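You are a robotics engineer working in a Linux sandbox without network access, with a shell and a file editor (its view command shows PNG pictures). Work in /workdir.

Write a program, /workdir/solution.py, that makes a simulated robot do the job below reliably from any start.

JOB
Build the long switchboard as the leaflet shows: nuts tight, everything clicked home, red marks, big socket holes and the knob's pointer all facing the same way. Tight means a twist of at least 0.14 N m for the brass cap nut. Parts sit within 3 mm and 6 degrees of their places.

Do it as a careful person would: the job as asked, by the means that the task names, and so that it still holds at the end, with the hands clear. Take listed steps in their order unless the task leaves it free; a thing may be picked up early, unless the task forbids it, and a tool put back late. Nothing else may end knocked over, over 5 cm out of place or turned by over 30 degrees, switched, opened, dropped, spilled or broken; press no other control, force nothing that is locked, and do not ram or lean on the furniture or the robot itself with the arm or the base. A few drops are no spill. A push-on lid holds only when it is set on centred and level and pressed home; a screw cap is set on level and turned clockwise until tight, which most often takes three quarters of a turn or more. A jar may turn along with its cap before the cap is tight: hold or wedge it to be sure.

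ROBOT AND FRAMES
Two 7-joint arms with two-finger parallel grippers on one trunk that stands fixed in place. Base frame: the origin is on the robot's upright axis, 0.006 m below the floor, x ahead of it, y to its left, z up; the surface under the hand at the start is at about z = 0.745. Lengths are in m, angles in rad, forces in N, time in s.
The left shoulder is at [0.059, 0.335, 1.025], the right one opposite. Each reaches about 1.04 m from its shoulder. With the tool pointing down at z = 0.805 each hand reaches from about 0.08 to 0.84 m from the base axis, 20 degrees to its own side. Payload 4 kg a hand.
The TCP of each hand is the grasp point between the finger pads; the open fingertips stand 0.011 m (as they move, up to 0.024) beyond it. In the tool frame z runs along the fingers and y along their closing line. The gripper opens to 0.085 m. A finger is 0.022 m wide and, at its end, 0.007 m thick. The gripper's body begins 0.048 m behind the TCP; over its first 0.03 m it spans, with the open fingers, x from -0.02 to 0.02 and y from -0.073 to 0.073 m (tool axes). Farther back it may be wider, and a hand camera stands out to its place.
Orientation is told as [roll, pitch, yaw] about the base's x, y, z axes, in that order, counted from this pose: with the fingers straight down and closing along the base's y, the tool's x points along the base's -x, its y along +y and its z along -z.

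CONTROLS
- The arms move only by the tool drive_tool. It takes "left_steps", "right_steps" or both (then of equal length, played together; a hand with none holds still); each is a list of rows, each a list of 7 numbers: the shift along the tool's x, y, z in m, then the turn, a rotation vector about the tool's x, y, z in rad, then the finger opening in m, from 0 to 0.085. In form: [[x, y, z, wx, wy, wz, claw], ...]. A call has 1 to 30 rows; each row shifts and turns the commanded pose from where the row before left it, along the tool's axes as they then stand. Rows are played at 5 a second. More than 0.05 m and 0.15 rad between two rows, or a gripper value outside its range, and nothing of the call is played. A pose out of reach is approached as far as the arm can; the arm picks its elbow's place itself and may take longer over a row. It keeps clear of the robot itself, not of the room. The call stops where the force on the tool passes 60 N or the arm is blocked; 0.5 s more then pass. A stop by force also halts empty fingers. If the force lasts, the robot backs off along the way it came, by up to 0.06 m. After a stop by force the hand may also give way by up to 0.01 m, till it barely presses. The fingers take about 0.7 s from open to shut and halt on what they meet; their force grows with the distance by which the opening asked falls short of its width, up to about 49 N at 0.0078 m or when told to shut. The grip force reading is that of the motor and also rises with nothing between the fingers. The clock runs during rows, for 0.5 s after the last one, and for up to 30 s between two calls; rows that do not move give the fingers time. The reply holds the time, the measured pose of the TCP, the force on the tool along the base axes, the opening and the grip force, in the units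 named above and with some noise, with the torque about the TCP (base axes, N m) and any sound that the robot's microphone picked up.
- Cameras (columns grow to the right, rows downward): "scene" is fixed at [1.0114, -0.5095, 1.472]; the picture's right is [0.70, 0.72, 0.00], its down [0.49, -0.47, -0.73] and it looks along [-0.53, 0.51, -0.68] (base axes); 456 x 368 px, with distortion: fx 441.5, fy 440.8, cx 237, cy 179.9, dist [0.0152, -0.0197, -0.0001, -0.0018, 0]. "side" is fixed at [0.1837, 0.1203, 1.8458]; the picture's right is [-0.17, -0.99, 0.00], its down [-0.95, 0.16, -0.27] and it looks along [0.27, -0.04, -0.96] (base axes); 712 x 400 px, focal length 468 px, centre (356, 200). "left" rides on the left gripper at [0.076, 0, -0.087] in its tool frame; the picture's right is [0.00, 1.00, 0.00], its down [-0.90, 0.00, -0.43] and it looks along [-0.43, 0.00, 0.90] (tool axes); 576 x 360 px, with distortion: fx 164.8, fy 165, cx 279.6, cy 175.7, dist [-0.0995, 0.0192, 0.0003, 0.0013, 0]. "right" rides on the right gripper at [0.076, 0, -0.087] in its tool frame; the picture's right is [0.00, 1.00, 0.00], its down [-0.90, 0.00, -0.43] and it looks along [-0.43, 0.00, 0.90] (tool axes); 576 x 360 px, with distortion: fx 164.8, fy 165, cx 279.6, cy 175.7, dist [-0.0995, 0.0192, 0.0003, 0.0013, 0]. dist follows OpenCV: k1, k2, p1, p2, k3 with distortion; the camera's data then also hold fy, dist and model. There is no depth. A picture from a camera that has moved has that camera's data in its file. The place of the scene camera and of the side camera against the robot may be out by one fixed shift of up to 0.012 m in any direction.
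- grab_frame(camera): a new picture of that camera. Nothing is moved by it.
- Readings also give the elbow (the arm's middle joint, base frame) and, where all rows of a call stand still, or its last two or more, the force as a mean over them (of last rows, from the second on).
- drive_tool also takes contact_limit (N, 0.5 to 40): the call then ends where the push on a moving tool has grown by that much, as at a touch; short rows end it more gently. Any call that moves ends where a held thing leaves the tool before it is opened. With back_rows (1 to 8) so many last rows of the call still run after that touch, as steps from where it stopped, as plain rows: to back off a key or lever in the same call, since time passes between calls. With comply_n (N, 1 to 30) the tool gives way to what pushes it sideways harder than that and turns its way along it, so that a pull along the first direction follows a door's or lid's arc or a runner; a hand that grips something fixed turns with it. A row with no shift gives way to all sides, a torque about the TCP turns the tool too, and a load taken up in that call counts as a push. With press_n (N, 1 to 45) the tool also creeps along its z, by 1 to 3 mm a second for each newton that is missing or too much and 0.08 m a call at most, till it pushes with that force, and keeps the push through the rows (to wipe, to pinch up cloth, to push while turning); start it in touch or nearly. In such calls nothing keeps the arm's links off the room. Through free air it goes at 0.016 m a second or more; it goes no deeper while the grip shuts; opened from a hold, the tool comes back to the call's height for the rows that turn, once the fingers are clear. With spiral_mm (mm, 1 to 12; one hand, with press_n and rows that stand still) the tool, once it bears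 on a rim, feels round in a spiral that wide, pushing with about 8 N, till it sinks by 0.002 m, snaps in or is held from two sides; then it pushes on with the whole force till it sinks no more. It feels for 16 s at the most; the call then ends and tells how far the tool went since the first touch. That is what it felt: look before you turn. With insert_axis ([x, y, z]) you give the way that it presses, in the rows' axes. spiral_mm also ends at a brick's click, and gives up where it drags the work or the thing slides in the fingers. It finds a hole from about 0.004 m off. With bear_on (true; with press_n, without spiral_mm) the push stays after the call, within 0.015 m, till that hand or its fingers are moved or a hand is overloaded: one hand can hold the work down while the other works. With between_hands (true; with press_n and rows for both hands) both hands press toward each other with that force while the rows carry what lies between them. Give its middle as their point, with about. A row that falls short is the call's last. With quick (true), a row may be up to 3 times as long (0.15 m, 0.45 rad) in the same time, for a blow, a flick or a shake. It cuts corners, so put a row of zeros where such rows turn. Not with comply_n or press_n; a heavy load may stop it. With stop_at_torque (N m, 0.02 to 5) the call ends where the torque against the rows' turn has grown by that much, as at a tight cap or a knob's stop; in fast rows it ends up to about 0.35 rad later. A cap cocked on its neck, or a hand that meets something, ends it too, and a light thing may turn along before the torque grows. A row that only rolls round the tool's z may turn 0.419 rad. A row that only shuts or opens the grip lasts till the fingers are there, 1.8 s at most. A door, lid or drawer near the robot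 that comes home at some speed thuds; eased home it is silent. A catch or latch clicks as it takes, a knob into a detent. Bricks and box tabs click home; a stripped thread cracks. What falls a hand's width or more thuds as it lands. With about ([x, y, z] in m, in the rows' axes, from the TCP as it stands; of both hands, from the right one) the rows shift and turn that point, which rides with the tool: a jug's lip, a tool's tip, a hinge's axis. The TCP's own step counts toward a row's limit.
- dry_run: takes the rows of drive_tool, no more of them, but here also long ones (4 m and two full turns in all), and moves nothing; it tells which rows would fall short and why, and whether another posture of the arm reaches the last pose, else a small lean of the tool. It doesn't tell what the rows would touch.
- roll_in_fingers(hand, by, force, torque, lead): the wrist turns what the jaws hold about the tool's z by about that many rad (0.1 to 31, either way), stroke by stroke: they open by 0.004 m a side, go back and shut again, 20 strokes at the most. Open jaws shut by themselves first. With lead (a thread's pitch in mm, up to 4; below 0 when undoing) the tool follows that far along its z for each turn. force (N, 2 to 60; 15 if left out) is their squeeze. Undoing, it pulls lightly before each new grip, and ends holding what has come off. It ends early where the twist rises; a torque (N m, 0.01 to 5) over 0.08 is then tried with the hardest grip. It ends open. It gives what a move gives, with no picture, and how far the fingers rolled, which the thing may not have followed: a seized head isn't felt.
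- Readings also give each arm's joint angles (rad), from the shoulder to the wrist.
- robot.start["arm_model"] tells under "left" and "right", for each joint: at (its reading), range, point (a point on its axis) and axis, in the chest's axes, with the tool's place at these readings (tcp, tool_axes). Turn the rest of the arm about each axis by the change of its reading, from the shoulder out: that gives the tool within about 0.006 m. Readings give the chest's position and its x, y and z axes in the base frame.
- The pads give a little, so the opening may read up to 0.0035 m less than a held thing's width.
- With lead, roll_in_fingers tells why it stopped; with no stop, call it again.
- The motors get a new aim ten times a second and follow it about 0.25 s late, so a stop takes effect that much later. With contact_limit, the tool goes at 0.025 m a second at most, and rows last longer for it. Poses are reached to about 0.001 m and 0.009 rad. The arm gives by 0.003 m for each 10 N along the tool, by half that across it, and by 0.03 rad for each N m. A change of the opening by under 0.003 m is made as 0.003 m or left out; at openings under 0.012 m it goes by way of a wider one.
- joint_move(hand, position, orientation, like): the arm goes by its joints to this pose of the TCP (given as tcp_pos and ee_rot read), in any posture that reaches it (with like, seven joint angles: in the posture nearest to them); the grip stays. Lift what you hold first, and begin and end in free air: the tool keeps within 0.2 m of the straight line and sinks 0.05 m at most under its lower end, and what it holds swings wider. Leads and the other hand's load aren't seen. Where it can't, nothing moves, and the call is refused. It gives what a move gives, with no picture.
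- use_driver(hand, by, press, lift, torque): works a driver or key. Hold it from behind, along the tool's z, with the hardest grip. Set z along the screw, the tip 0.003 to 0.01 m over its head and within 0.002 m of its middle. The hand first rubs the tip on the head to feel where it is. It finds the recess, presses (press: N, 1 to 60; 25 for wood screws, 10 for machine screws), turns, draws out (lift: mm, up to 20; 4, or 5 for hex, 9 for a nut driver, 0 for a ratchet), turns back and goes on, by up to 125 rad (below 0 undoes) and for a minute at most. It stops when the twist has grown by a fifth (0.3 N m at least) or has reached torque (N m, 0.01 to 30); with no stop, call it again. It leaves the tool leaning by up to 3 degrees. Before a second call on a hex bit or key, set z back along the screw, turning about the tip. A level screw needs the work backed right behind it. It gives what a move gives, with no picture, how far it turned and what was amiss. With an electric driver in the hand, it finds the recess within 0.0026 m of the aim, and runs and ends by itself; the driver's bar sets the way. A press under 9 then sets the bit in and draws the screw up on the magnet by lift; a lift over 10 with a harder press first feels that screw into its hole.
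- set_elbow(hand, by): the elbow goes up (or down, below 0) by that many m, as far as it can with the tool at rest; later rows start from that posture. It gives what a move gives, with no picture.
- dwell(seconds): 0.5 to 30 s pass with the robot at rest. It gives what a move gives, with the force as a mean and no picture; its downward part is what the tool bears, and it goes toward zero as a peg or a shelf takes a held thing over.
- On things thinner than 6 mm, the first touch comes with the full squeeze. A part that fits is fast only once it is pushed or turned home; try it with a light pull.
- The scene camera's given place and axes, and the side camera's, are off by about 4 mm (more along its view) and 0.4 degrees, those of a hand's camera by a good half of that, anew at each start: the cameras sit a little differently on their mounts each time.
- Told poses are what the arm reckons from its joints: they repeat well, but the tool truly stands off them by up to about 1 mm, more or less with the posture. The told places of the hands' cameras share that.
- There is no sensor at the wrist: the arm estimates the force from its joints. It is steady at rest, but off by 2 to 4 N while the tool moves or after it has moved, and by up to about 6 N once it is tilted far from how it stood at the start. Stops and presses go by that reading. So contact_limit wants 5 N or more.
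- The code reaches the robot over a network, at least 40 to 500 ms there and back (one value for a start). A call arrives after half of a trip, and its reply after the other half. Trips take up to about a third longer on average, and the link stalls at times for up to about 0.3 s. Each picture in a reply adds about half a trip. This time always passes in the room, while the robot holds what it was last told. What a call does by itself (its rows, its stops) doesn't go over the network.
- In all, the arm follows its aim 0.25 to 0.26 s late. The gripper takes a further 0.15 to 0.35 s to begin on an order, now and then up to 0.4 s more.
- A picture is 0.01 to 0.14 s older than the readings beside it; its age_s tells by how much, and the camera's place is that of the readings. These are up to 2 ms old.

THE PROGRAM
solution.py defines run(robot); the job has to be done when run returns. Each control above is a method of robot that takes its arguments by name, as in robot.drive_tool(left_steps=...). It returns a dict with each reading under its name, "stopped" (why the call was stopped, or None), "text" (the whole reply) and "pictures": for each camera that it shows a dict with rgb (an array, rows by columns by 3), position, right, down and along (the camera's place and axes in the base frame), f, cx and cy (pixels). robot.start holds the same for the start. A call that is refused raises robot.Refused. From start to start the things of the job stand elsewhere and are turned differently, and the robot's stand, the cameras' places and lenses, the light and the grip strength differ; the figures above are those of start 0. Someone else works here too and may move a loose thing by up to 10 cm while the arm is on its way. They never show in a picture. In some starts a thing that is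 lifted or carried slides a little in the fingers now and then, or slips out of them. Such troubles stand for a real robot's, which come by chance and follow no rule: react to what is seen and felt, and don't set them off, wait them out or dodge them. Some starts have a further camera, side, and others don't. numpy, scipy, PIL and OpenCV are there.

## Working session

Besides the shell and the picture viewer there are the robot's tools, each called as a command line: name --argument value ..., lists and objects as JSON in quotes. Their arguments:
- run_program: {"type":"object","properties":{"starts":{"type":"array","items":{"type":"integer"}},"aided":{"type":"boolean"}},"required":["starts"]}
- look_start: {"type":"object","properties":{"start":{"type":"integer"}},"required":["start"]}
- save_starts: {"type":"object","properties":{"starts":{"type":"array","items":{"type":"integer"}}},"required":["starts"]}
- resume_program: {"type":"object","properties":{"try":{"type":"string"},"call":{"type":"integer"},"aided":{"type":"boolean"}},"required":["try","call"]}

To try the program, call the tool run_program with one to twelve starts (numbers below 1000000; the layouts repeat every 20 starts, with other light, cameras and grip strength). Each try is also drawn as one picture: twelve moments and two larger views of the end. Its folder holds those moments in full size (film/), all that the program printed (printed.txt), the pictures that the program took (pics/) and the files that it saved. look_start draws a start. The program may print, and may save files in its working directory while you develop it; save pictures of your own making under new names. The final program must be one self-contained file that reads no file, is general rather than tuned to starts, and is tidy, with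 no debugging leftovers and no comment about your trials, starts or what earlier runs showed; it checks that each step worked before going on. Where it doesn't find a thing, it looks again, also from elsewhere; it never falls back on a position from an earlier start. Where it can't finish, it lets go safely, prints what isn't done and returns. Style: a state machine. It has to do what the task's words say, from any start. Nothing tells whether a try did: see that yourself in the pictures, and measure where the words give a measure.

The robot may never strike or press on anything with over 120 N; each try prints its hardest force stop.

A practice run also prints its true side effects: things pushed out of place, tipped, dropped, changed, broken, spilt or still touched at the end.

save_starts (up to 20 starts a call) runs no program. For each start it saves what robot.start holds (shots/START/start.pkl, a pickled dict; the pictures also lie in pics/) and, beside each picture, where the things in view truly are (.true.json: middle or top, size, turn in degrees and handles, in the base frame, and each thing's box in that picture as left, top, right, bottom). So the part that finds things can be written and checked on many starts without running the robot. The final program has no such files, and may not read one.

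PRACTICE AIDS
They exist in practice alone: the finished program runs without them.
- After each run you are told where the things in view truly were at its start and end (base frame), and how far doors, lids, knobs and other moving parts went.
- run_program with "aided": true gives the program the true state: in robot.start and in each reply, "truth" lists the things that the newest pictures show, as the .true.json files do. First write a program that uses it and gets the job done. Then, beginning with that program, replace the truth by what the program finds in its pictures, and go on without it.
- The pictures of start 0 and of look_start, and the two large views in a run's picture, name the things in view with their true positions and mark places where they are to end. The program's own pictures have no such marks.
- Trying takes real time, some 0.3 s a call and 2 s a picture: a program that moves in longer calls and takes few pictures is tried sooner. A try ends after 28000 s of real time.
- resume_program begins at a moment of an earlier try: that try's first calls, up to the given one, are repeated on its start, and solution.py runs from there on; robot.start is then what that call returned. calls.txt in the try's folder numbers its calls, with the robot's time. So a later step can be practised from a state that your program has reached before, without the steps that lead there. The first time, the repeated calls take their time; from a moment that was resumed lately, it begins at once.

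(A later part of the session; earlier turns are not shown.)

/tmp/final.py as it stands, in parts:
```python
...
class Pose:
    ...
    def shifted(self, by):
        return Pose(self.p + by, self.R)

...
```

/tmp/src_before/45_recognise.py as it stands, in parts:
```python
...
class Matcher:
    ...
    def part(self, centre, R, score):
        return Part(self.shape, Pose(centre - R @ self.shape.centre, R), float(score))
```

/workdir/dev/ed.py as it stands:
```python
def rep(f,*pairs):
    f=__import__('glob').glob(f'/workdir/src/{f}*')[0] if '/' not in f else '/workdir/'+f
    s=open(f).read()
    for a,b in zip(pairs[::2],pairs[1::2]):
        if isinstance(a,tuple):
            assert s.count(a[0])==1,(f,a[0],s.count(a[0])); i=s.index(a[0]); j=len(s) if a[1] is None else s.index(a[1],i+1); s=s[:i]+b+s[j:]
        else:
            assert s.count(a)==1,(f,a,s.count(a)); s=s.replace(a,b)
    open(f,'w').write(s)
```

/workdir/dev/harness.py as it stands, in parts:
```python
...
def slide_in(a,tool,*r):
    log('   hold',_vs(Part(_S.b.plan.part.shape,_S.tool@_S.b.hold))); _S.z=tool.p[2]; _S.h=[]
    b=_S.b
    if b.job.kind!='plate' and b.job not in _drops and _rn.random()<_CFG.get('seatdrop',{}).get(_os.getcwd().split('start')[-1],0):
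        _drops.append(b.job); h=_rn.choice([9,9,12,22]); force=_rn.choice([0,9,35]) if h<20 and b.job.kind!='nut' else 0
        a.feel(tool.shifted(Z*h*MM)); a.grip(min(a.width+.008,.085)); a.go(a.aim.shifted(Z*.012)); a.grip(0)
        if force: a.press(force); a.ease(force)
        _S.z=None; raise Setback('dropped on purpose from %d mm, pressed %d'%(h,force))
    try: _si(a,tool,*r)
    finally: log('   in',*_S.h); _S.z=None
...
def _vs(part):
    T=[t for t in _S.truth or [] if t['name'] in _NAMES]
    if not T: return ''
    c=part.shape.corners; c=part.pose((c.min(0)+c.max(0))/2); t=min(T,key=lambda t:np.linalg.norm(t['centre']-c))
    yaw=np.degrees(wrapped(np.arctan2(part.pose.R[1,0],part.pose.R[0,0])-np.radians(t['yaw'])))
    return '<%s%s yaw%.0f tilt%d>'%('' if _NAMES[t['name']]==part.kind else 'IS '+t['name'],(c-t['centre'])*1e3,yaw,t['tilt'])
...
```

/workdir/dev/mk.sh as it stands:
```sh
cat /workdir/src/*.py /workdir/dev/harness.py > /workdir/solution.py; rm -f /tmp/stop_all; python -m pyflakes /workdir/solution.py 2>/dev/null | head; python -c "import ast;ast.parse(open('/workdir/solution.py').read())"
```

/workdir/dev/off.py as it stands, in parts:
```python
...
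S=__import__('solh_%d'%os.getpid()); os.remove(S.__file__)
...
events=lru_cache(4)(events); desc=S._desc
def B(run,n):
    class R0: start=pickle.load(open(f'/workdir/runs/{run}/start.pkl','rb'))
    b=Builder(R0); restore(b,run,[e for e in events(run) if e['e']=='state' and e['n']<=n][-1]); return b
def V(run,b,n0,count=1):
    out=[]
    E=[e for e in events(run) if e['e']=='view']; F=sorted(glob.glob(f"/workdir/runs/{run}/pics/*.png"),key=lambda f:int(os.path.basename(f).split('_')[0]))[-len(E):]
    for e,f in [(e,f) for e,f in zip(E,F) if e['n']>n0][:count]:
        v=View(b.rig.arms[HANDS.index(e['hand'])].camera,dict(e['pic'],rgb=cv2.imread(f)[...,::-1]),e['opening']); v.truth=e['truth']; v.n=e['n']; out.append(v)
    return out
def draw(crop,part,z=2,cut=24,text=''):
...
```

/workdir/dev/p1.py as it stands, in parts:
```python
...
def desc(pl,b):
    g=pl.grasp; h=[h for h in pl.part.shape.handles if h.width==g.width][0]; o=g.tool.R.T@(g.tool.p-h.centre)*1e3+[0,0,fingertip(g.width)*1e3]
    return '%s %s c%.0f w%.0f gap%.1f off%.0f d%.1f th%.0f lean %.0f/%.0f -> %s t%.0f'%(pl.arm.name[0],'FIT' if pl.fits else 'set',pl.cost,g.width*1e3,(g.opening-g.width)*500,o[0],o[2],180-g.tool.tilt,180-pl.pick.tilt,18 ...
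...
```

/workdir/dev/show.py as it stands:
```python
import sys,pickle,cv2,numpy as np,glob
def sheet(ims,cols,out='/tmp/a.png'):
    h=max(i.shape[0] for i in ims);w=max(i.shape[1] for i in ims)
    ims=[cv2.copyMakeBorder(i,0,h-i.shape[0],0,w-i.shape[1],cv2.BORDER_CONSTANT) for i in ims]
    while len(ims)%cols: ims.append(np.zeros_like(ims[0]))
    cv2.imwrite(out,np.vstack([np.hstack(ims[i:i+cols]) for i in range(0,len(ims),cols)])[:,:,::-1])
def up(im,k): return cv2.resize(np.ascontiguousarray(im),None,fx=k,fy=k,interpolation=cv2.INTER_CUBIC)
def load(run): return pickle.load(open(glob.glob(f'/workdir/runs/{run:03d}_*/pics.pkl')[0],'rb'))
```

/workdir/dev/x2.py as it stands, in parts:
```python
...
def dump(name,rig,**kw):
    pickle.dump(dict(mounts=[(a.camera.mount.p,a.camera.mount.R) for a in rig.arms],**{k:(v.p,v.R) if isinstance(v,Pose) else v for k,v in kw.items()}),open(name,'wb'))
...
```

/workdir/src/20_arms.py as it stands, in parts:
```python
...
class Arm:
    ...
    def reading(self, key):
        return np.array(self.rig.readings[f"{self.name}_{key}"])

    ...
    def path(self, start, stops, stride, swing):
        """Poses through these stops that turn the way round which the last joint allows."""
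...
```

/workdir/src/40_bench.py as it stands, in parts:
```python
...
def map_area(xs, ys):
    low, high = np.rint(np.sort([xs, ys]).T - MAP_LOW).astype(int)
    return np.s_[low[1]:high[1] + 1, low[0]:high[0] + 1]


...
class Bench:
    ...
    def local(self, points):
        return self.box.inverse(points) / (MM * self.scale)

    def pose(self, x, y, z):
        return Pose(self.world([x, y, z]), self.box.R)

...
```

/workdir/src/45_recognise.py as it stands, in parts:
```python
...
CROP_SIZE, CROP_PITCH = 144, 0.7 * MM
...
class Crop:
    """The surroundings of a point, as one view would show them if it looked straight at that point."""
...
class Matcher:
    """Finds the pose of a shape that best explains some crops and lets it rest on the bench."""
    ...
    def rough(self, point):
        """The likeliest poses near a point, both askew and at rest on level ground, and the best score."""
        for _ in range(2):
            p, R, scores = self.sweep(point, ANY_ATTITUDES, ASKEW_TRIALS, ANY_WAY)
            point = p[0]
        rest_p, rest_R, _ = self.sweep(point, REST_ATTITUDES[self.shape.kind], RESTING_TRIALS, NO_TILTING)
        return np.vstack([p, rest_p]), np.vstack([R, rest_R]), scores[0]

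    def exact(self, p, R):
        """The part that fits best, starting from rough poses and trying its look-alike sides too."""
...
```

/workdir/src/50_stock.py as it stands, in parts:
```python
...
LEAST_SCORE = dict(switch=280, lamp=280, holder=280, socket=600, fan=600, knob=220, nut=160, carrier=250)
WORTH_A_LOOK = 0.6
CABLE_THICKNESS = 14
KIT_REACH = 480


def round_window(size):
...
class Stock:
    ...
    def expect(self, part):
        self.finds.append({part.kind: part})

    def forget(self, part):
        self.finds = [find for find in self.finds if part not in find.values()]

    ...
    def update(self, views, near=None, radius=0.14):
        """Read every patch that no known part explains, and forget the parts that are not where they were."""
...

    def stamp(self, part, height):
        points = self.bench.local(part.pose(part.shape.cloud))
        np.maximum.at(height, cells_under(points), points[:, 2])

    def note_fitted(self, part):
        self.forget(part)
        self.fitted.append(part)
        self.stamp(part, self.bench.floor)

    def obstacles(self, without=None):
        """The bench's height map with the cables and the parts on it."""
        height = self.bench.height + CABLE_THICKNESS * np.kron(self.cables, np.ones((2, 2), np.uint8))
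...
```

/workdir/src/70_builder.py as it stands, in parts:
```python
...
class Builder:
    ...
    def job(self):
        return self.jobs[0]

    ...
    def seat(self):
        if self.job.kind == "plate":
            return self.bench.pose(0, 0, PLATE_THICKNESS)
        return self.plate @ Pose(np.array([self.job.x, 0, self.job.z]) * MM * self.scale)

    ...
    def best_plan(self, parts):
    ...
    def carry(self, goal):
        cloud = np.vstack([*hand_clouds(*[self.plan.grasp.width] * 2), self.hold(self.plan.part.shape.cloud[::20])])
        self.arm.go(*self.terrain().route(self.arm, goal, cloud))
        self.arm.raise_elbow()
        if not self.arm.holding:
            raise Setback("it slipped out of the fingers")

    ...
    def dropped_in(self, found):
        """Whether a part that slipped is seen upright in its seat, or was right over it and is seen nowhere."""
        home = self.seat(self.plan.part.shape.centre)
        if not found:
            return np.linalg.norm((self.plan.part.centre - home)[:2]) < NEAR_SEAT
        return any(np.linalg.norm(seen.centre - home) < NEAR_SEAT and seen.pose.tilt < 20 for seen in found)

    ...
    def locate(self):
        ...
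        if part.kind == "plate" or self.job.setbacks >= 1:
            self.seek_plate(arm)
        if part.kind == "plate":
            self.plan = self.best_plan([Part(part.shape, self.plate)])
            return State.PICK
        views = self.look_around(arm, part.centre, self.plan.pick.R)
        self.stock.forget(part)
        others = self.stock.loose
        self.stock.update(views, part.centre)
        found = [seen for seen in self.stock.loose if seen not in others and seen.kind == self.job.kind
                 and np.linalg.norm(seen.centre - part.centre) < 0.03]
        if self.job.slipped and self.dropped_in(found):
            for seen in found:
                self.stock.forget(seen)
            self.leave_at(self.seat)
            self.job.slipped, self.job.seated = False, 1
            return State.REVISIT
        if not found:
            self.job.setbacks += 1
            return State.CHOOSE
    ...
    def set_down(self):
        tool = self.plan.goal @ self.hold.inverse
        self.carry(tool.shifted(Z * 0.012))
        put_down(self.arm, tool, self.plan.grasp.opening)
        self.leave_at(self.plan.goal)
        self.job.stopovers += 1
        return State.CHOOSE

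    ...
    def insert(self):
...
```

```bash
cd /workdir/dev && cat > u1.py <<'E'
from off import *
rows=[]
for run,n in (('051_start1',937),('051_start5',1424),('051_start6',1157),('051_start10',1101),('051_start0',1008),('051_start5',1294)):
    E=[e for e in events(run) if e['e']=='state' and e['n']>=n and e['state']=='LOCATE']; n=E[0]['n']
    b=B(run,n); vs=V(run,b,n,5)[2:]; p=b.plan.part.centre
    rows+= [draw(Crop(b.bench,v,p),None,2,10,run[4:]+' '+b.job.kind) for v in vs]
    print(run,b.bench.local(p).round(),b.bench.local(b.seat(b.plan.part.shape.centre)).round())
cv2.imwrite('/tmp/a.png',np.vstack([np.hstack(rows[i:i+6]) for i in range(0,18,6)])[...,::-1])
E
python3 u1.py; sed -n 110,174p ../src/40_bench.py; grep -n '"carrier"\|carrier=\|"knob"\|knob=' -A3 ../src/35_shapes.py | head -50
```

```text
051_start1 [-135.   -0.   12.] [-135.    0.    8.]
051_start5 [-135.    0.   13.] [-135.   -0.    7.]
051_start6 [-135.   -0.   12.] [-135.    0.    6.]
051_start10 [124.  -0.  13.] [124.  -0.  17.]
051_start0 [-135.   -0.   13.] [-135.   -0.    8.]
051_start5 [124.  -1.  11.] [124.  -0.  17.]
        face = self.warmth(views, leaflet(np.dstack([across, behind, behind * LEAFLET_SLOPE])))
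        paper = np.percentile(np.nan_to_num(ramp(face / usual, 0.9, 0.3)), 35, axis=0)
        run = np.cumsum(paper - 0.75 * np.median(paper))
        left, right = across[0, [run.argmin(), run.argmax()]]
        across, behind, _ = np.moveaxis(leaflet.inverse(map_grid(1)), 2, 0)
        flare = 3 + np.clip(behind / 3, 0, 20)
        under = (across > left - flare) & (across < right + flare) & (behind > 0)
        self.height[under] = TABLE_TOP + np.minimum(3 + behind[under] * LEAFLET_SLOPE, LEAFLET_HEIGHT)
        self.surface[under], self.floor[under] = OTHER, self.height[under]

    def hides(self, eye, rays, point):
        """Which rays from an eye end on something that stands in front of a point."""
        eye, point, rays = self.local(eye), self.local(point), rays @ self.box.R
        hidden, in_front = np.zeros(rays.shape[:-1], bool), np.linalg.norm(point - eye) - 8
        for level in np.arange(point[2] + 4, 14, 3):
            way = (level - eye[2]) / np.minimum(rays[..., 2], -0.02)
            hidden |= (self.height[cells_under(eye + rays * way[..., None])] >= level) & (way < in_front)
        return hidden

    def unrest(self, points):
        """By how many mm each set of points floats above the bench or reaches into it."""
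        points = self.local(points)
        heights = [self.floor[cells_under(points + 2 * way)] for way in (X + Y, X - Y, Y - X, -X - Y)]
        return np.maximum((points[..., 2] - np.max(heights, 0)).min(-1), (np.min(heights, 0) - points[..., 2]).max(-1))

    def backdrop(self, view):
        """The kind of surface that each pixel would show if no loose part lay about."""
        eye, rays = self.local(view.eye.p), view.camera.ray_grid @ (self.box.R.T @ view.eye.R).T
        slope = (rays[..., :2] / np.minimum(rays[..., 2:], -0.02)).astype(np.float32)
        kinds = np.zeros(slope.shape[:2], np.uint8)
        for level in np.r_[np.arange(TABLE_TOP, 10, 4), np.arange(12, eye[2] - 10, 12)]:
            cells = slope * np.float32(level - eye[2]) + np.float32(eye[:2] - MAP_LOW)
            met = cv2.remap(self.height, cells, None, cv2.INTER_NEAREST, borderValue=TABLE_TOP) >= level
            kinds[met] = cv2.remap(self.surface, cells, None, cv2.INTER_NEAREST, borderValue=OTHER)[met]
        return cv2.resize(kinds, view.camera.shape[::-1], interpolation=cv2.INTER_NEAREST)

    def evidence(self, view):
        """For each paint and each pixel, from 0 (surely not that paint) over 100 (no telling) to 200."""
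        if view.evidence is None:
            light, yellow, red = view.camera.tones(view.rgb)
            behind = self.backdrop(view)
            board, timber, other = (cv2.dilate((behind == kind).astype(np.uint8), np.ones((7, 7))) > 0
                                    for kind in (BOARD, TIMBER, OTHER))
            grey = ramp(np.abs(yellow), 0.3, 0.16) * ramp(np.abs(red), 0.25, 0.13)
            plain = (grey * (behind == BOARD) * view.clear * ramp(np.abs(light + 0.1), 0.5, 0.35))[::4, ::4]
            level = cv2.GaussianBlur(plain * light[::4, ::4], (0, 0), 5) / (cv2.GaussianBlur(plain, (0, 0), 5) + 0.01)
            light = light - cv2.resize(level, light.shape[::-1])
            table = yellow[(behind == TABLE) & (view.clear > 0)]
            wood = np.where(timber, 0.7, np.where(behind == TABLE, np.median(table) if table.size > 500 else 0.5, 0.3))
            bright = ramp(light, 0.12, 0.35)
            white = np.where(board | other, bright, ramp(light, -0.3, 0.05)) * grey * 2 - 1
            slant = np.where(board | other, (1 + bright) / 2, 1) * ramp(light, -1.3, -0.7) * grey * 2 - 1
            steep = slant - ramp(light, 0.3, 0.55) * grey
            dark = ramp(light, -0.15, -0.5) * (1 + ramp(np.abs(yellow), 0.45, 0.25)) - 1
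            of_brightest = view.rgb[..., 0] / np.float32(view.rgb[..., 0].max())
            glare = np.maximum(ramp(light, 0.5, 0.8), ramp(of_brightest, 0.8, 0.92))
            golden = yellow - wood + 0.2 * glare * (behind == BOARD)
            brass = np.maximum(ramp(golden, 0.05, 0.25) + ramp(golden, -0.1, 0.1), glare) - 1
            paints = np.stack([white, slant, steep, dark, brass, ramp(red - 0.4 * np.abs(yellow), 0.1, 0.3) * 2 - 1])
            paints[:, other] = np.minimum(paints[:, other], 0)
            paints[BRASS:, timber] = np.minimum(paints[BRASS:, timber], 0)
            view.evidence = (100.5 + 100 * paints).astype(np.uint8)
        return view.evidence


98:    knob=[disc(26, 0, -15.7)],
99-    nut=[disc(18.8, -1.7, -12.3, BRASS), disc(13, 0, -13.7, BRASS)],
100:    carrier=[block(13.7, 31.4, 0, -13, DARK), block(9.3, 25, -13, -27.6),
101-             *(block(9.7, 4.5, -16.5, -25, BRASS, (0, y)) for y in (-8.7, 8.7))])
102-
103-# Small dark spots and red tints that tell the sides apart: (paint, x, y, z, facing up or down, weight)
--
110:    knob=[(TINT, 0, y, 0, 1, 70) for y in (4, 7, 10)] + [(HOLE, 0, 0, -15.7, -1, 240)],
111-    nut=[(HOLE, 0, 0, -13.7, -1, 80)])
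112-
113-# The tilts at which each part can rest on level ground
--
115:             knob=(0, 90, 180), nut=(0, 90, 180), carrier=(0, 90, 180))
116:ROUND = ("knob", "nut")
117:SYMMETRY = dict(nut=30, lamp=180, holder=180, carrier=180)
118-
119-SIGHT_LINES = spread_directions(500).astype(np.float32)
120-
--
177:        any_side = self.kind in (*ROUND, "carrier")
178-        handles = [Handle(self, [solid], normal, index == 0 and (any_side or normal[0] == 0))
179-                   for index, solid in enumerate(self.solids[:1 if self.kind in ROUND else 2])
180-                   for normal in solid.normals[:len(solid.polygon) // 2]]
```

View /tmp/a.png

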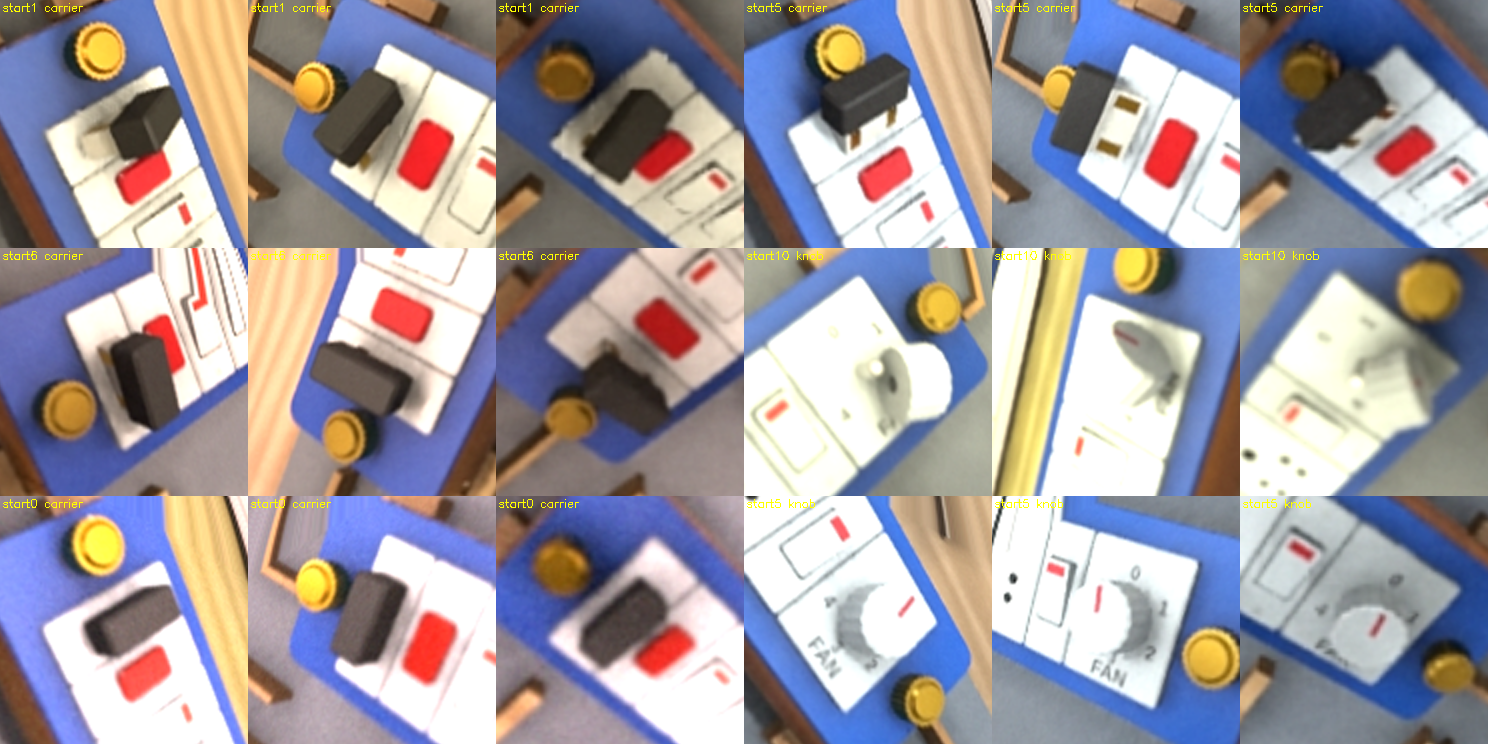

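```bash
cd /workdir/dev && cat > u2.py <<'E'
from off import *
rows=[]
cases=[]
for run in sorted(os.path.basename(r) for r in glob.glob('/workdir/runs/051_start*')+sum([glob.glob('/workdir/runs/%s_start*'%a) for a in sys.argv[1:]],[])):
    E=[e for e in events(run) if e['e']=='state']
    for e,f in zip(E,E[1:]):
        if e['state']=='LOCATE' and e['jobs'][0]['kind'] in('knob','carrier') and e['jobs'][0]['setbacks']: cases.append((run,e['n'],f['n']))
for run,n,m in cases:
    b=B(run,n); vs=[v for v in V(run,b,n,14) if v.n<=m][-3:]; sh=b.plan.part.shape; p=b.seat(sh.centre)
    if np.linalg.norm(b.plan.part.centre-p)>.03: continue
    if os.environ.get('OPEN'): b.bench.floor[map_area((-140,-130),(-13,13))]=-10.5
    crops=[Crop(b.bench,v,p) for v in vs]; M=Matcher(b.bench,crops,sh); part=M.exact(*M.rough(p)[:2])
    S._S=type('o',(),dict(truth=vs[-1].truth))
    print(run,n,sh.kind,'score %d'%part.score,'off',((part.centre-p)*1e3).round(1),'tilt %d'%part.pose.tilt,S._vs(part))
    rows+= [draw(c,part,2,22,run[4:]+' %d'%part.score) for c in crops]
while len(rows)%9: rows.append(0*rows[0])
cv2.imwrite('/tmp/a.png',np.vstack([np.hstack(rows[i:i+9]) for i in range(0,len(rows),9)])[...,::-1])
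E
python3 u2.py; echo; OPEN=1 python3 u2.py
```

```text
051_start0 1010 carrier score 441 off [ 0.2 -0.3 13.6] tilt 180 <[-0.2 -2.1 11.2] yaw-1 tilt0>
051_start1 937 carrier score 557 off [-0.3 -2.9  9.7] tilt 45 <[ 0.3 -3.5  0.4] yaw8 tilt32>
051_start1 968 carrier score 361 off [-0.2 -2.   9.6] tilt 43 <[-2.4 -2.6  0.2] yaw-176 tilt28>
051_start10 1101 knob score 736 off [-9.9 -8.4  3.3] tilt 90 <[-0.7  0.2 -1. ] yaw-1 tilt90>
051_start10 1157 knob score 518 off [-6.   3.   1.8] tilt 38 <IS fan speed module[-7.7  3.7 13.9] yaw-22 tilt0>
051_start2 1004 knob score 807 off [ 0.3 -0.3 -0.9] tilt 0 <[-0.4  0.3 -0.6] yaw1 tilt0>
051_start3 1101 knob score 775 off [ 1.  -0.5 -0.3] tilt 0 <[-0.1 -0.4 -0.3] yaw1 tilt0>
051_start3 1238 carrier score 471 off [-0.2 -0.2 16. ] tilt 174 <[-0.8 -1.7 13.1] yaw1 tilt0>
051_start5 1294 knob score 780 off [ 1.3 -0.5 -0.3] tilt 0 <[-0.8  0.3 -1.7] yaw-0 tilt0>
051_start5 1424 carrier score 770 off [0.6 5.6 6.3] tilt 68 <[-0.4 -2.1 -1.8] yaw2 tilt52>
051_start6 991 knob score 809 off [ 0.6 -1.2 -0.2] tilt 0 <[ 0.1  0.4 -0.7] yaw-1 tilt0>
051_start6 1157 carrier score 602 off [-3.4 -3.5 11.1] tilt 39 <[-1.4 -4.6  1.4] yaw-177 tilt11>
051_start6 1188 carrier score 554 off [-1.7  0.7 10.2] tilt 7 <[-0.2 -0.5 -0.2] yaw179 tilt10>
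051_start8 1218 knob score 808 off [-0.3 -0.3 -0.6] tilt 0 <[ 0.5 -1.2 -0.3] yaw2 tilt0>
051_start8 1386 carrier score 579 off [-0.1  0.3  2.8] tilt 0 <[-0.4  0.3 -0.5] yaw0 tilt0>

051_start0 1010 carrier score 572 off [ 1.4 -0.2  1.8] tilt 6 <[ 1.1 -1.9 -0.9] yaw-1 tilt0>
051_start1 937 carrier score 702 off [-0.9  0.   7.7] tilt 32 <[-0.3 -0.5 -1.6] yaw179 tilt32>
051_start1 968 carrier score 614 off [ 2.1 -0.6  8. ] tilt 29 <[ 0.1 -1.2 -1.4] yaw-180 tilt28>
051_start10 1101 knob score 736 off [-9.9 -8.4  3.3] tilt 90 <[-0.7  0.2 -1. ] yaw-1 tilt90>
051_start10 1157 knob score 518 off [-6.   3.   1.8] tilt 38 <IS fan speed module[-7.7  3.7 13.9] yaw-22 tilt0>
051_start2 1004 knob score 807 off [ 0.3 -0.3 -0.9] tilt 0 <[-0.4  0.3 -0.6] yaw1 tilt0>
051_start3 1101 knob score 775 off [ 1.  -0.5 -0.3] tilt 0 <[-0.1 -0.4 -0.3] yaw1 tilt0>
051_start3 1238 carrier score 668 off [0.2 0.8 2.1] tilt 0 <[-0.5 -0.6 -1.1] yaw-180 tilt0>
051_start5 1294 knob score 780 off [ 1.3 -0.5 -0.3] tilt 0 <[-0.8  0.3 -1.7] yaw-0 tilt0>
051_start5 1424 carrier score 799 off [0.6 6.2 6.3] tilt 61 <[-0.3 -1.5 -1.8] yaw178 tilt52>
051_start6 991 knob score 809 off [ 0.6 -1.2 -0.2] tilt 0 <[ 0.1  0.4 -0.7] yaw-1 tilt0>
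051_start6 1157 carrier score 654 off [-1.4  0.5  9.5] tilt 12 <[ 0.6 -0.5 -0.2] yaw180 tilt11>
051_start6 1188 carrier score 599 off [-0.6  0.5 10. ] tilt 13 <[ 1.  -0.8 -0.4] yaw179 tilt10>
051_start8 1218 knob score 808 off [-0.3 -0.3 -0.6] tilt 0 <[ 0.5 -1.2 -0.3] yaw2 tilt0>
051_start8 1386 carrier score 592 off [0.3 0.7 2.7] tilt 0 <[-0.1  0.7 -0.6] yaw-180 tilt0>
```

View /tmp/a.png

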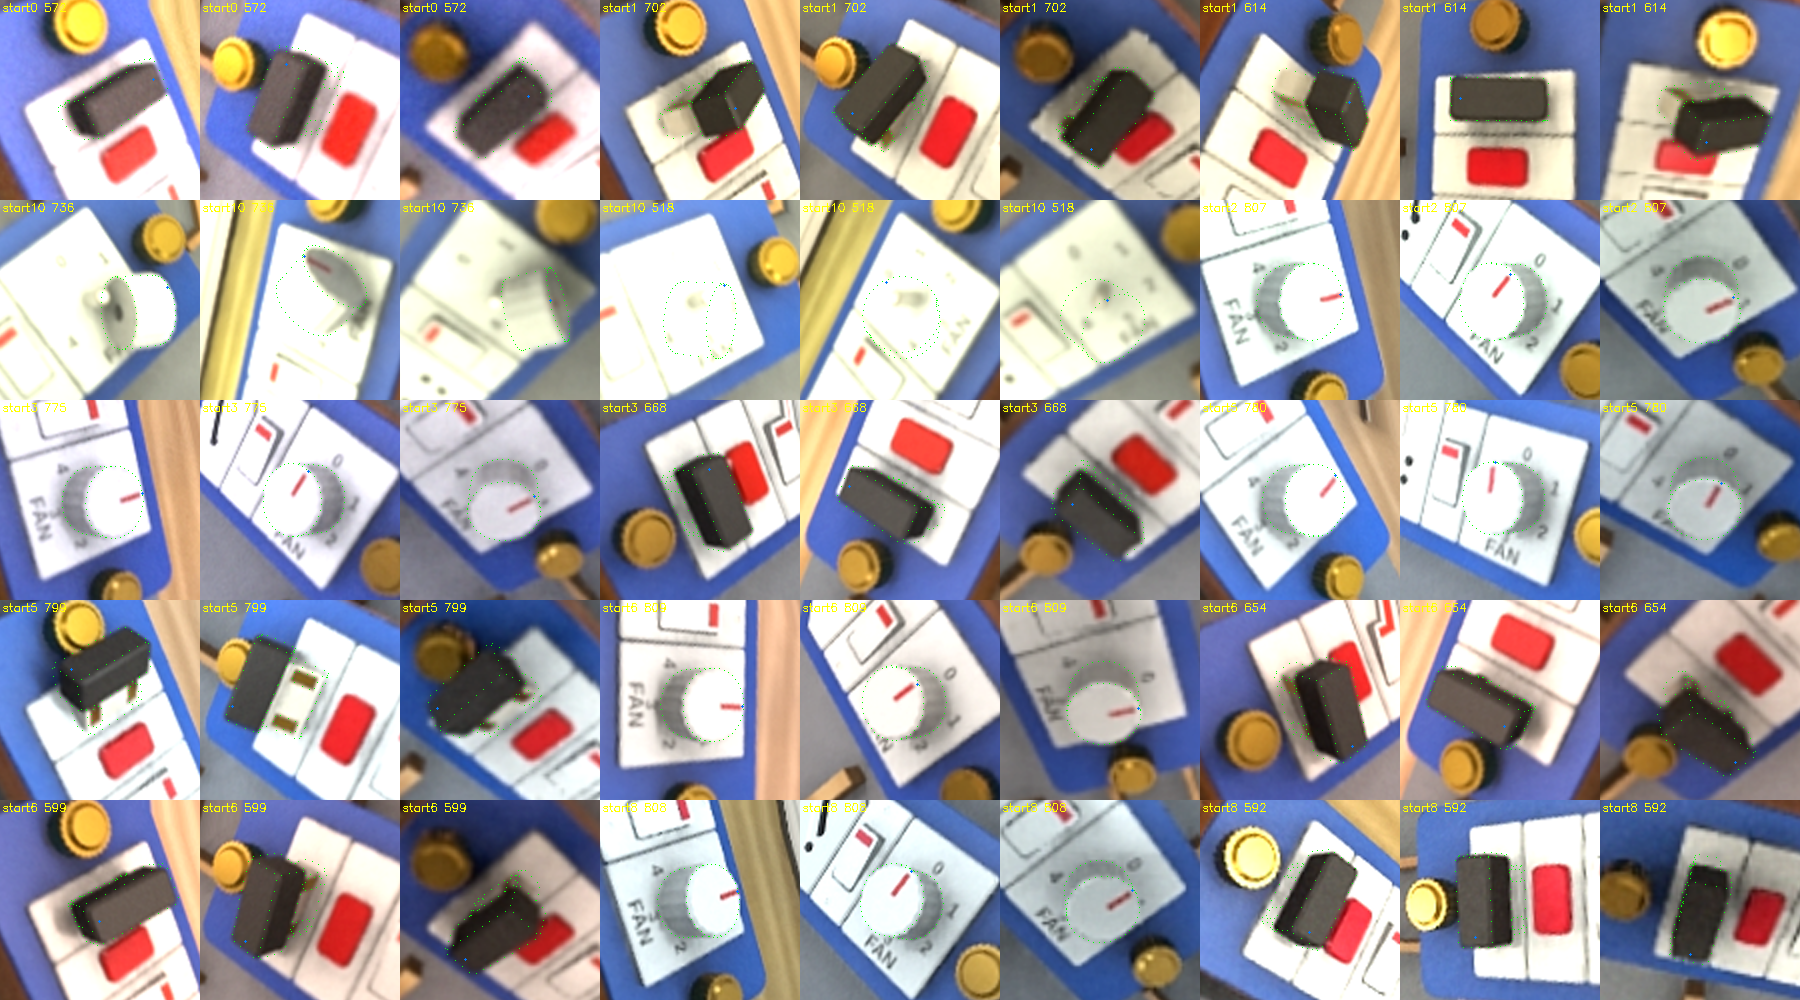

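```bash
cd /workdir/dev && echo "not found although in/near seat:"; grep -h -B1 -A2 "> REVISIT" ../runs/051_start*/log.txt | awk '/close \[\]/{p=4} p>0{print; p--}' | cut -c1-100 | grep -v "close \[\]" | paste - - - | cut -c1-150; echo; echo "found, not taken as seated:"; grep -h -A4 "dropped on purpose" ../runs/051_start*/log.txt | grep "^@" | grep -v REVISIT | cut -c1-170
cat > u3.py <<'E'
from off import *
cases=[]
for run in sorted(os.path.basename(r) for r in glob.glob('/workdir/runs/051_start*')):
    E=[e for e in events(run) if e['e']=='state']
    for e,f in zip(E,E[1:]):
        j=e['jobs'] and e['jobs'][0]
        if e['state']=='LOCATE' and j['setbacks'] and (j['kind'] in('knob','carrier') or j['kind'] in('holder','fan','lamp') and f['state']=='REVISIT'): cases.append((run,e['n'],f['n']))
for run,n,m in cases:
    b=B(run,n); vs=[v for v in V(run,b,n,14) if v.n<=m][-3:]; was=b.job.kind
    if np.linalg.norm(b.plan.part.centre-b.seat.p)>.04: continue
    if was in('holder','fan','lamp'): b.stock.note_fitted(replace(b.plan.part,pose=b.seat)); b.jobs=[j for j in b.jobs if j.kind==('knob' if was=='fan' else 'carrier')]
    sh=b.stock.shapes[b.job.kind]; p=b.seat(sh.centre)
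    b.bench.floor[map_area((-140,-130),(-13,13))]=-10.5; out=''
    for cap in (0,1):
        crops=[Crop(b.bench,v,p) for v in vs]
        if cap:
            for c in crops:
                for a in (c.paints,c.blurred): np.minimum(a[:3*CROP_SIZE],0,out=a[:3*CROP_SIZE])
        M=Matcher(b.bench,crops,sh); part=M.exact(*M.rough(p)[:2])
        out+=' | %d %s t%d'%(part.score,((part.centre-p)*1e3).round(0),part.pose.tilt)
    print(run,n,sh.kind,'EMPTY' if was!=sh.kind else '',out)
E
python3 u3.py
```

```text
not found although in/near seat:
@156 320s nut at +163 mm !! -> REVISIT	   touch 4.3	   roll 14 
@271 700s nut at -163 mm !! -> REVISIT	   touch 4.4	   roll 18 
@1010 2195s carrier at -135 mm !! -> REVISIT	   touch 3.7	   heard snap 35
@132 208s nut at +163 mm !! -> REVISIT	   touch 4.3	   roll 14 
@246 558s nut at -163 mm !! -> REVISIT	   touch 4.9	   roll 18 
@937 1708s carrier at -135 mm !! -> REVISIT	   touch 13.5	  !! FASTEN @962 it is not in its seat
@139 244s nut at +163 mm !! -> REVISIT	   touch 2.6	   roll 14 
@290 666s nut at -163 mm !! -> REVISIT	   touch 7.1	   roll 17 
@1101 2083s knob at +124 mm !! -> REVISIT	   touch 6.7	   heard thud 45
@134 231s nut at +163 mm !! -> REVISIT	   touch 4.7	   roll 14 
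@226 522s nut at -163 mm !! -> REVISIT	   touch 3.5	   roll 16 
@1004 1884s knob at +124 mm !! -> REVISIT	   touch -0.1	   touch -1.3
@315 656s nut at -163 mm !! -> REVISIT	   touch 3.3	   roll 5 the grip shut on nothing
@1101 2015s knob at +124 mm !! -> REVISIT	   touch 0.4	   touch -0.8
@1238 2220s carrier at -135 mm !! -> REVISIT	   touch 1.2	   heard snap 25
@1294 2203s knob at +124 mm !! -> REVISIT	   touch 2.5	   heard snap 25
@1424 2380s carrier at -135 mm !! -> REVISIT	   touch 4.9	  !! FASTEN @1448 it did not click home
@145 236s nut at +163 mm !! -> REVISIT	   touch 4.1	   roll 14 
@991 1874s knob at +124 mm !! -> REVISIT	   touch 0.6	   heard snap 35
@1157 2100s carrier at -135 mm !! -> REVISIT	   touch 11.4	  !! FASTEN @1182 it is not in its seat
@224 569s nut at -163 mm !! -> REVISIT	   touch 3.8	   roll 17 
@1218 2324s knob at +124 mm !! -> REVISIT	   touch 0.9	   touch 0.2
@1386 2577s carrier at -135 mm !! -> REVISIT	   touch 2.7	   heard snap 25

found, not taken as seated:
@310 817s socket at -34 mm [-36.   0.  10.] t16 sc2820 l FIT c3 w56 gap5 off0 d4 th0 lean 16/0 <[ 0.  -0.3 -1.3] yaw0 tilt16>
@882 1710s fan at +124 mm !! -> LOCATE
@229 512s nut at -163 mm !! -> LOCATE
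@244 528s nut at -163 mm [-162.  -15.   11.] t90 sc214 r set c34 w18 gap5 off-6 d2 th38 lean 53/16 -> [  -2. -123.] t22 <[-0.4 -0.6 -1.3] yaw179 tilt90>
@1103 1936s fan at +124 mm !! -> CHOOSE
@302 868s socket at -34 mm [-32.   0.  10.] t11 sc2772 l FIT c2 w53 gap5 off0 d4 th0 lean 11/0 <[-0.  -0.2 -0.9] yaw0 tilt12>
051_start0 1010 carrier   | 572 [ 1. -0.  2.] t6 | 504 [ 1. -0.  2.] t6
051_start1 937 carrier   | 702 [-1.  0.  8.] t32 | 592 [-1.  0.  8.] t32
051_start1 968 carrier   | 614 [ 2. -1.  8.] t29 | 509 [ 2. -1.  8.] t29
051_start10 954 carrier EMPTY  | 189 [-2. -9.  6.] t90 | -6 [ 0. -9.  6.] t68
051_start10 1101 knob   | 736 [-10.  -8.   3.] t90 | 4 [-2. -7.  4.] t89
051_start10 1157 knob   | 518 [-6.  3.  2.] t38 | 35 [-1.  1.  3.] t90
051_start2 774 carrier EMPTY  | 216 [-3.  0.  5.] t150 | -82 [-3. -1.  8.] t152
051_start2 1004 knob   | 807 [ 0. -0. -1.] t0 | 215 [ 0. -0. -1.] t0
051_start3 936 carrier EMPTY  | 206 [ -3. -10.   1.] t107 | -38 [  1. -10.   7.] t76
051_start3 1000 carrier EMPTY  | 157 [-2.  3.  6.] t144 | -57 [-0. 21. 24.] t180
051_start3 1101 knob   | 775 [ 1. -0. -0.] t0 | 201 [ 1. -0.  0.] t0
051_start3 1238 carrier   | 668 [0. 1. 2.] t0 | 584 [0. 1. 2.] t0
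051_start5 941 carrier EMPTY  | 164 [-1. -9.  3.] t124 | -71 [ -1. -10.   7.] t81
051_start5 1017 carrier EMPTY  | 172 [-4. -1.  7.] t150 | -117 [-2. -1.  9.] t145
051_start5 1294 knob   | 780 [ 1. -0. -0.] t0 | 99 [3. 4. 2.] t137
051_start5 1424 carrier   | 799 [1. 6. 6.] t61 | 622 [0. 7. 6.] t56
051_start6 760 carrier EMPTY  | 177 [-3. -5.  0.] t128 | -43 [ -2. -10.   7.] t77
051_start6 835 carrier EMPTY  | 208 [-4.  2.  7.] t151 | -99 [-6. -3. 13.] t108
051_start6 900 knob EMPTY  | 544 [-5.  4.  4.] t144 | 57 [-4.  3.  2.] t90
051_start6 991 knob   | 809 [ 1. -1. -0.] t0 | 112 [ 3. -0.  2.] t143
051_start6 1157 carrier   | 654 [-1.  1. 10.] t12 | 559 [-1.  1. 10.] t13
051_start6 1188 carrier   | 599 [-1.  0. 10.] t13 | 497 [-1.  0. 10.] t13
051_start8 910 carrier EMPTY  | 157 [-3. -6.  1.] t124 | -58 [-1. -9.  5.] t77
051_start8 981 carrier EMPTY  | 119 [-4. -5.  1.] t119 | -120 [ 4. -8. 10.] t159
051_start8 1218 knob   | 808 [-0. -0. -1.] t0 | 223 [-0. -0. -1.] t0
051_start8 1386 carrier   | 592 [0. 1. 3.] t0 | 539 [0. 1. 3.] t0
```

```bash
cd /workdir && cat > /tmp/e.py <<'E'
import sys; sys.path.insert(0,'/workdir/dev')
from ed import rep
rep('50',
'WORTH_A_LOOK = 0.6\n','LEAST_SCORE_ON_MODULES = dict(knob=650, carrier=400)\nWORTH_A_LOOK = 0.6\n',
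'KIT_REACH = 480\n','KIT_REACH = 480\nHOLDER_MOUTH, HOLDER_FLOOR = map_area((-140, -130), (-13, 13)), -10.5\n',
'''    def stamp(self, part, height):
''','''    def read_on_modules(self, views, point, kind):
        """Note a knob or carrier near a point on the fitted modules, whose white flatters every reading."""
        matcher = Matcher(self.bench, [Crop(self.bench, view, point) for view in views], self.shapes[kind])
        part = matcher.exact(*matcher.rough(point)[:2])
        if part.score > LEAST_SCORE_ON_MODULES[kind]:
            self.expect(part)

    def stamp(self, part, height):
''',
'''        self.stamp(part, self.bench.floor)
''','''        self.stamp(part, self.bench.floor)
        if part.kind == "holder":
            self.bench.floor[HOLDER_MOUTH] = HOLDER_FLOOR
''')
rep('70',
'''        self.stock.update(views, part.centre)
        found =''','''        self.stock.update(views, part.centre)
        if part.kind in LEAST_SCORE_ON_MODULES and np.linalg.norm(part.centre - self.seat.p) < 0.03:
            self.stock.read_on_modules(views, part.centre, part.kind)
        found =''',
'''        self.carry(tool.shifted(Z * 0.012))
''','''        self.carry(tool.shifted(Z * (0.03 if self.job.setbacks >= 1 else 0.012)))
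''')
E
python3 /tmp/e.py; cd dev; cat > u4.py <<'E'
from off import *
for run,n,m in (('051_start1',937,960),('051_start1',968,984),('051_start5',1424,1445),('051_start6',1157,1178),('051_start6',1188,1203),('051_start10',1101,1124),('051_start10',1157,1174),('051_start5',1294,1315),('051_start0',1010,1030)):
    m=[e['n'] for e in events(run) if e['e']=='state' and e['n']>n][0]
    b=B(run,n); vs=[v for v in V(run,b,n,14) if v.n<=m][-3:]; part=b.plan.part; b.stock.forget(part); S._S=type('o',(),dict(truth=vs[-1].truth))
    b.stock.read_on_modules(vs,part.centre,part.kind); F=[p for p in b.stock.loose if p.kind==part.kind]
    print(run,n,b.dropped_in(F),[S._vs(p) for p in F],end=' ')
    try: print(F and desc(b.best_plan(F),b.bench))
    except Setback as e: print(e)
E
python3 u4.py; awk '/^@1073/{p=1} p' ../runs/051_start8/log.txt | head -0; grep -A14 "INSERT.*dropped on purpose from 9 mm, pressed 9" ../runs/051_start8/log.txt | head -16 | cut -c1-140; awk '$1>=1074 && $1<=1090' ../runs/051_start5/calls.log | sed 's/ q \[.*\] room//' | cut -c1-190
```

```text
051_start1 937 False ['<[-0.3 -0.4 -1.6] yaw179 tilt32>'] [-135.   -1.   16.] t32 sc702 l FIT c2 w13 gap5 off-0 d0 th8 lean 25/7
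051_start1 968 False ['<[ 0.1 -1.2 -1.4] yaw180 tilt28>'] [-134.    2.   15.] t29 sc615 l FIT c2 w13 gap5 off0 d0 th0 lean 29/1
051_start5 1424 False ['<[-0.3 -1.7 -1.9] yaw179 tilt52>'] [-141.    1.   14.] t63 sc790 l set c19 w30 gap5 off0 d2 th30 lean 33/30 -> [ -60. -125.] t0
051_start6 1157 True ['<[ 0.5 -0.5 -0.2] yaw180 tilt11>'] [-135.   -2.   16.] t13 sc655 l FIT c1 w30 gap5 off0 d4 th0 lean 13/0
051_start6 1188 True ['<[ 1.  -0.7 -0.4] yaw179 tilt10>'] [-135.   -1.   16.] t13 sc599 l FIT c1 w30 gap5 off0 d4 th0 lean 13/0
051_start10 1101 False ['<[-0.8  0.2 -0.9] yaw-0 tilt90>'] [131. -11.  21.] t90 sc737 r set c18 w25 gap5 off-0 d4 th68 lean 23/37 -> [ 356. -126.] t30
051_start10 1157 True [] []
051_start5 1294 True ['<[-0.7  0.2 -1.7] yaw1 tilt0>'] [124.   1.  17.] t0 sc784 r FIT c2 w24 gap5 off0 d4 th0 lean 0/2
051_start0 1010 True ['<[ 1.1 -1.9 -1. ] yaw-1 tilt0>'] [-135.    1.    9.] t6 sc583 l FIT c1 w31 gap5 off0 d4 th0 lean 6/1
  !! INSERT @1050 dropped on purpose from 9 mm, pressed 9
  !! SET_DOWN @1059 a pose was out of reach
  !! SET_DOWN @1067 a pose was out of reach
  !! SET_DOWN @1076 a pose was out of reach
  !! SET_DOWN @1084 a pose was out of reach
  !! SET_DOWN @1092 a pose was out of reach
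   close [('fan', array([382.,  -2., -29.]), 2757, '<[ 0.6 -0.4 -1.1] yaw-0 tilt0>')] missing 0
@1108 2138s fan at +124 mm [382.  -2. -29.] t0 sc2758 r set c19 w43 gap5 off-0 d4 th8 lean 8/8 -> [300. -95.] t0 <[ 0.6 -0.4 -1.1] yaw-0 til
   close [('fan', array([299., -95., -32.]), 2519, '<[ 0.1 -0.7 -1.4] yaw0 tilt0>')] missing 0
@1139 2182s fan at +124 mm [299. -95. -32.] t0 sc2520 r FIT c3 w53 gap5 off-0 d4 th8 lean 7/8 <[ 0.1 -0.7 -1.4] yaw0 tilt0>
   hold <[ 0.  -1.  -1.9] yaw-0 tilt0>
   in 4.8 s4.4 4.6
   touch 3.0
   heard snap 25
   close [('knob', array([ 387., -182.,  -38.]), 720, '<[ 0.4 -0.5 -0.3] yaw0 tilt0>')] missing 0
--
1074 1879.0 drive r 4  [572.9 -43.1 863.9] [-0.9 -0.3 91.5] w 0.0524 F [1.1, -2.8, -2.8] 0.45  
1075 1880.1 drive r 2  [572.6 -43.3 845.6] [-0.9 -0.3 91.5] w 0.0524 F [0.9, 0.2, 0.1] 0.45  
1076 1881.7 drive r 5 {'contact_limit': 6.0} [573.5 -42.7 831.8] [-0.7 -0.3 92. ] w 0.0524 F [0.5, 0.8, -2.6] 0.46  
1077 1883.3 drive r 3  [573.3 -42.8 832.8] [-0.8 -0.3 92. ] w 0.0604 F [-0.7, -2.2, -0.7] 0.46  
1078 1884.4 drive r 2  [572.7 -43.1 844.7] [-0.8 -0.3 92. ] w 0.0604 F [0.1, -1.0, -0.4] 0.45  
1079 1886.4 drive r 3  [572.8 -43.1 844.7] [-0.8 -0.3 92. ] w 0.0056 F [0.1, -0.8, -0.4] 0.45  
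1080 1887.9 drive r 4  [572.8 -43.1 844.7] [-0.8 -0.3 92. ] w 0.0056 F [0.1, -0.9, -0.5] 0.45  
1081 1889.0 drive r 2  [573.  -42.8 869.9] [-0.8 -0.3 92. ] w 0.0056 F [-0.7, -1.8, -2.2] 0.45  
1082 1891.0 drive r 7  [ 484.3 -247.1  870. ] [  0.1   0.1 136. ] w 0.0056 F [-0.1, -1.2, 0.4] 0.31  
1083 1892.5 drive r 4  [ 451.6 -323.3  869.3] [ -0.3   0.1 152.4] w 0.0056 F [0.6, -2.8, -0.4] 0.26  
1084 1893.7 drive r 3  [ 454.8 -321.2  815. ] [ -0.2   0.1 153. ] w 0.0056 F [0.5, 1.1, 20.5] 0.27  
1085 1894.8 drive r 2  [ 456.8 -320.5  814. ] [ -0.6   0.6 152.8] w 0.0056 F [4.1, 7.6, 33.6] 0.26  
1086 1895.8 drive r 2  [ 457.3 -320.9  813.8] [ -0.7   1.  152.9] w 0.0056 F [11.3, 11.5, 46.8] 0.27  
1087 1896.8 drive r 2  [ 458.1 -322.2  813.8] [ -0.3   0.3 152.9] w 0.0056 F [-1.1, -1.8, 2.8] 0.27  stopped in row 2 (right hand): the force on the tool passed its limit at 66 N (the readin
1088 1898.3 drive r 4  [ 458.1 -322.2  813.8] [ -0.3   0.4 152.9] w 0.0056 F [-1.4, -2.1, 3.6] 0.27  
1089 1899.4 drive r 2  [ 454.  -323.   813.7] [ -0.5   0.7 152.9] w 0.0056 F [3.9, -1.7, 2.3] 0.27  
1090 1900.4 drive r 2  [ 450.6 -323.7  813.7] [  0.2  -0.5 152.4] w 0.0056 F [2.8, 0.5, 1.5] 0.26  
```

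```bash
cd /workdir && python3 - <<'E'
import json
json.dump({"drop":{},"skip":["socket","switch"],"seatdrop":{str(s):1 for s in (1,4,5,6,7,9,10,12,14,17)}},open('dev/cfg.json','w'))
E
cat > /tmp/e.py <<'E'
import sys; sys.path.insert(0,'/workdir/dev')
from ed import rep
rep('dev/harness.py',"h=_rn.choice([9,9,12,22])","h=_rn.choice([9,12,22,22])")
E
python3 /tmp/e.py; sh dev/mk.sh; awk 'length>120' src/*.py
```

```text
(no output)
```

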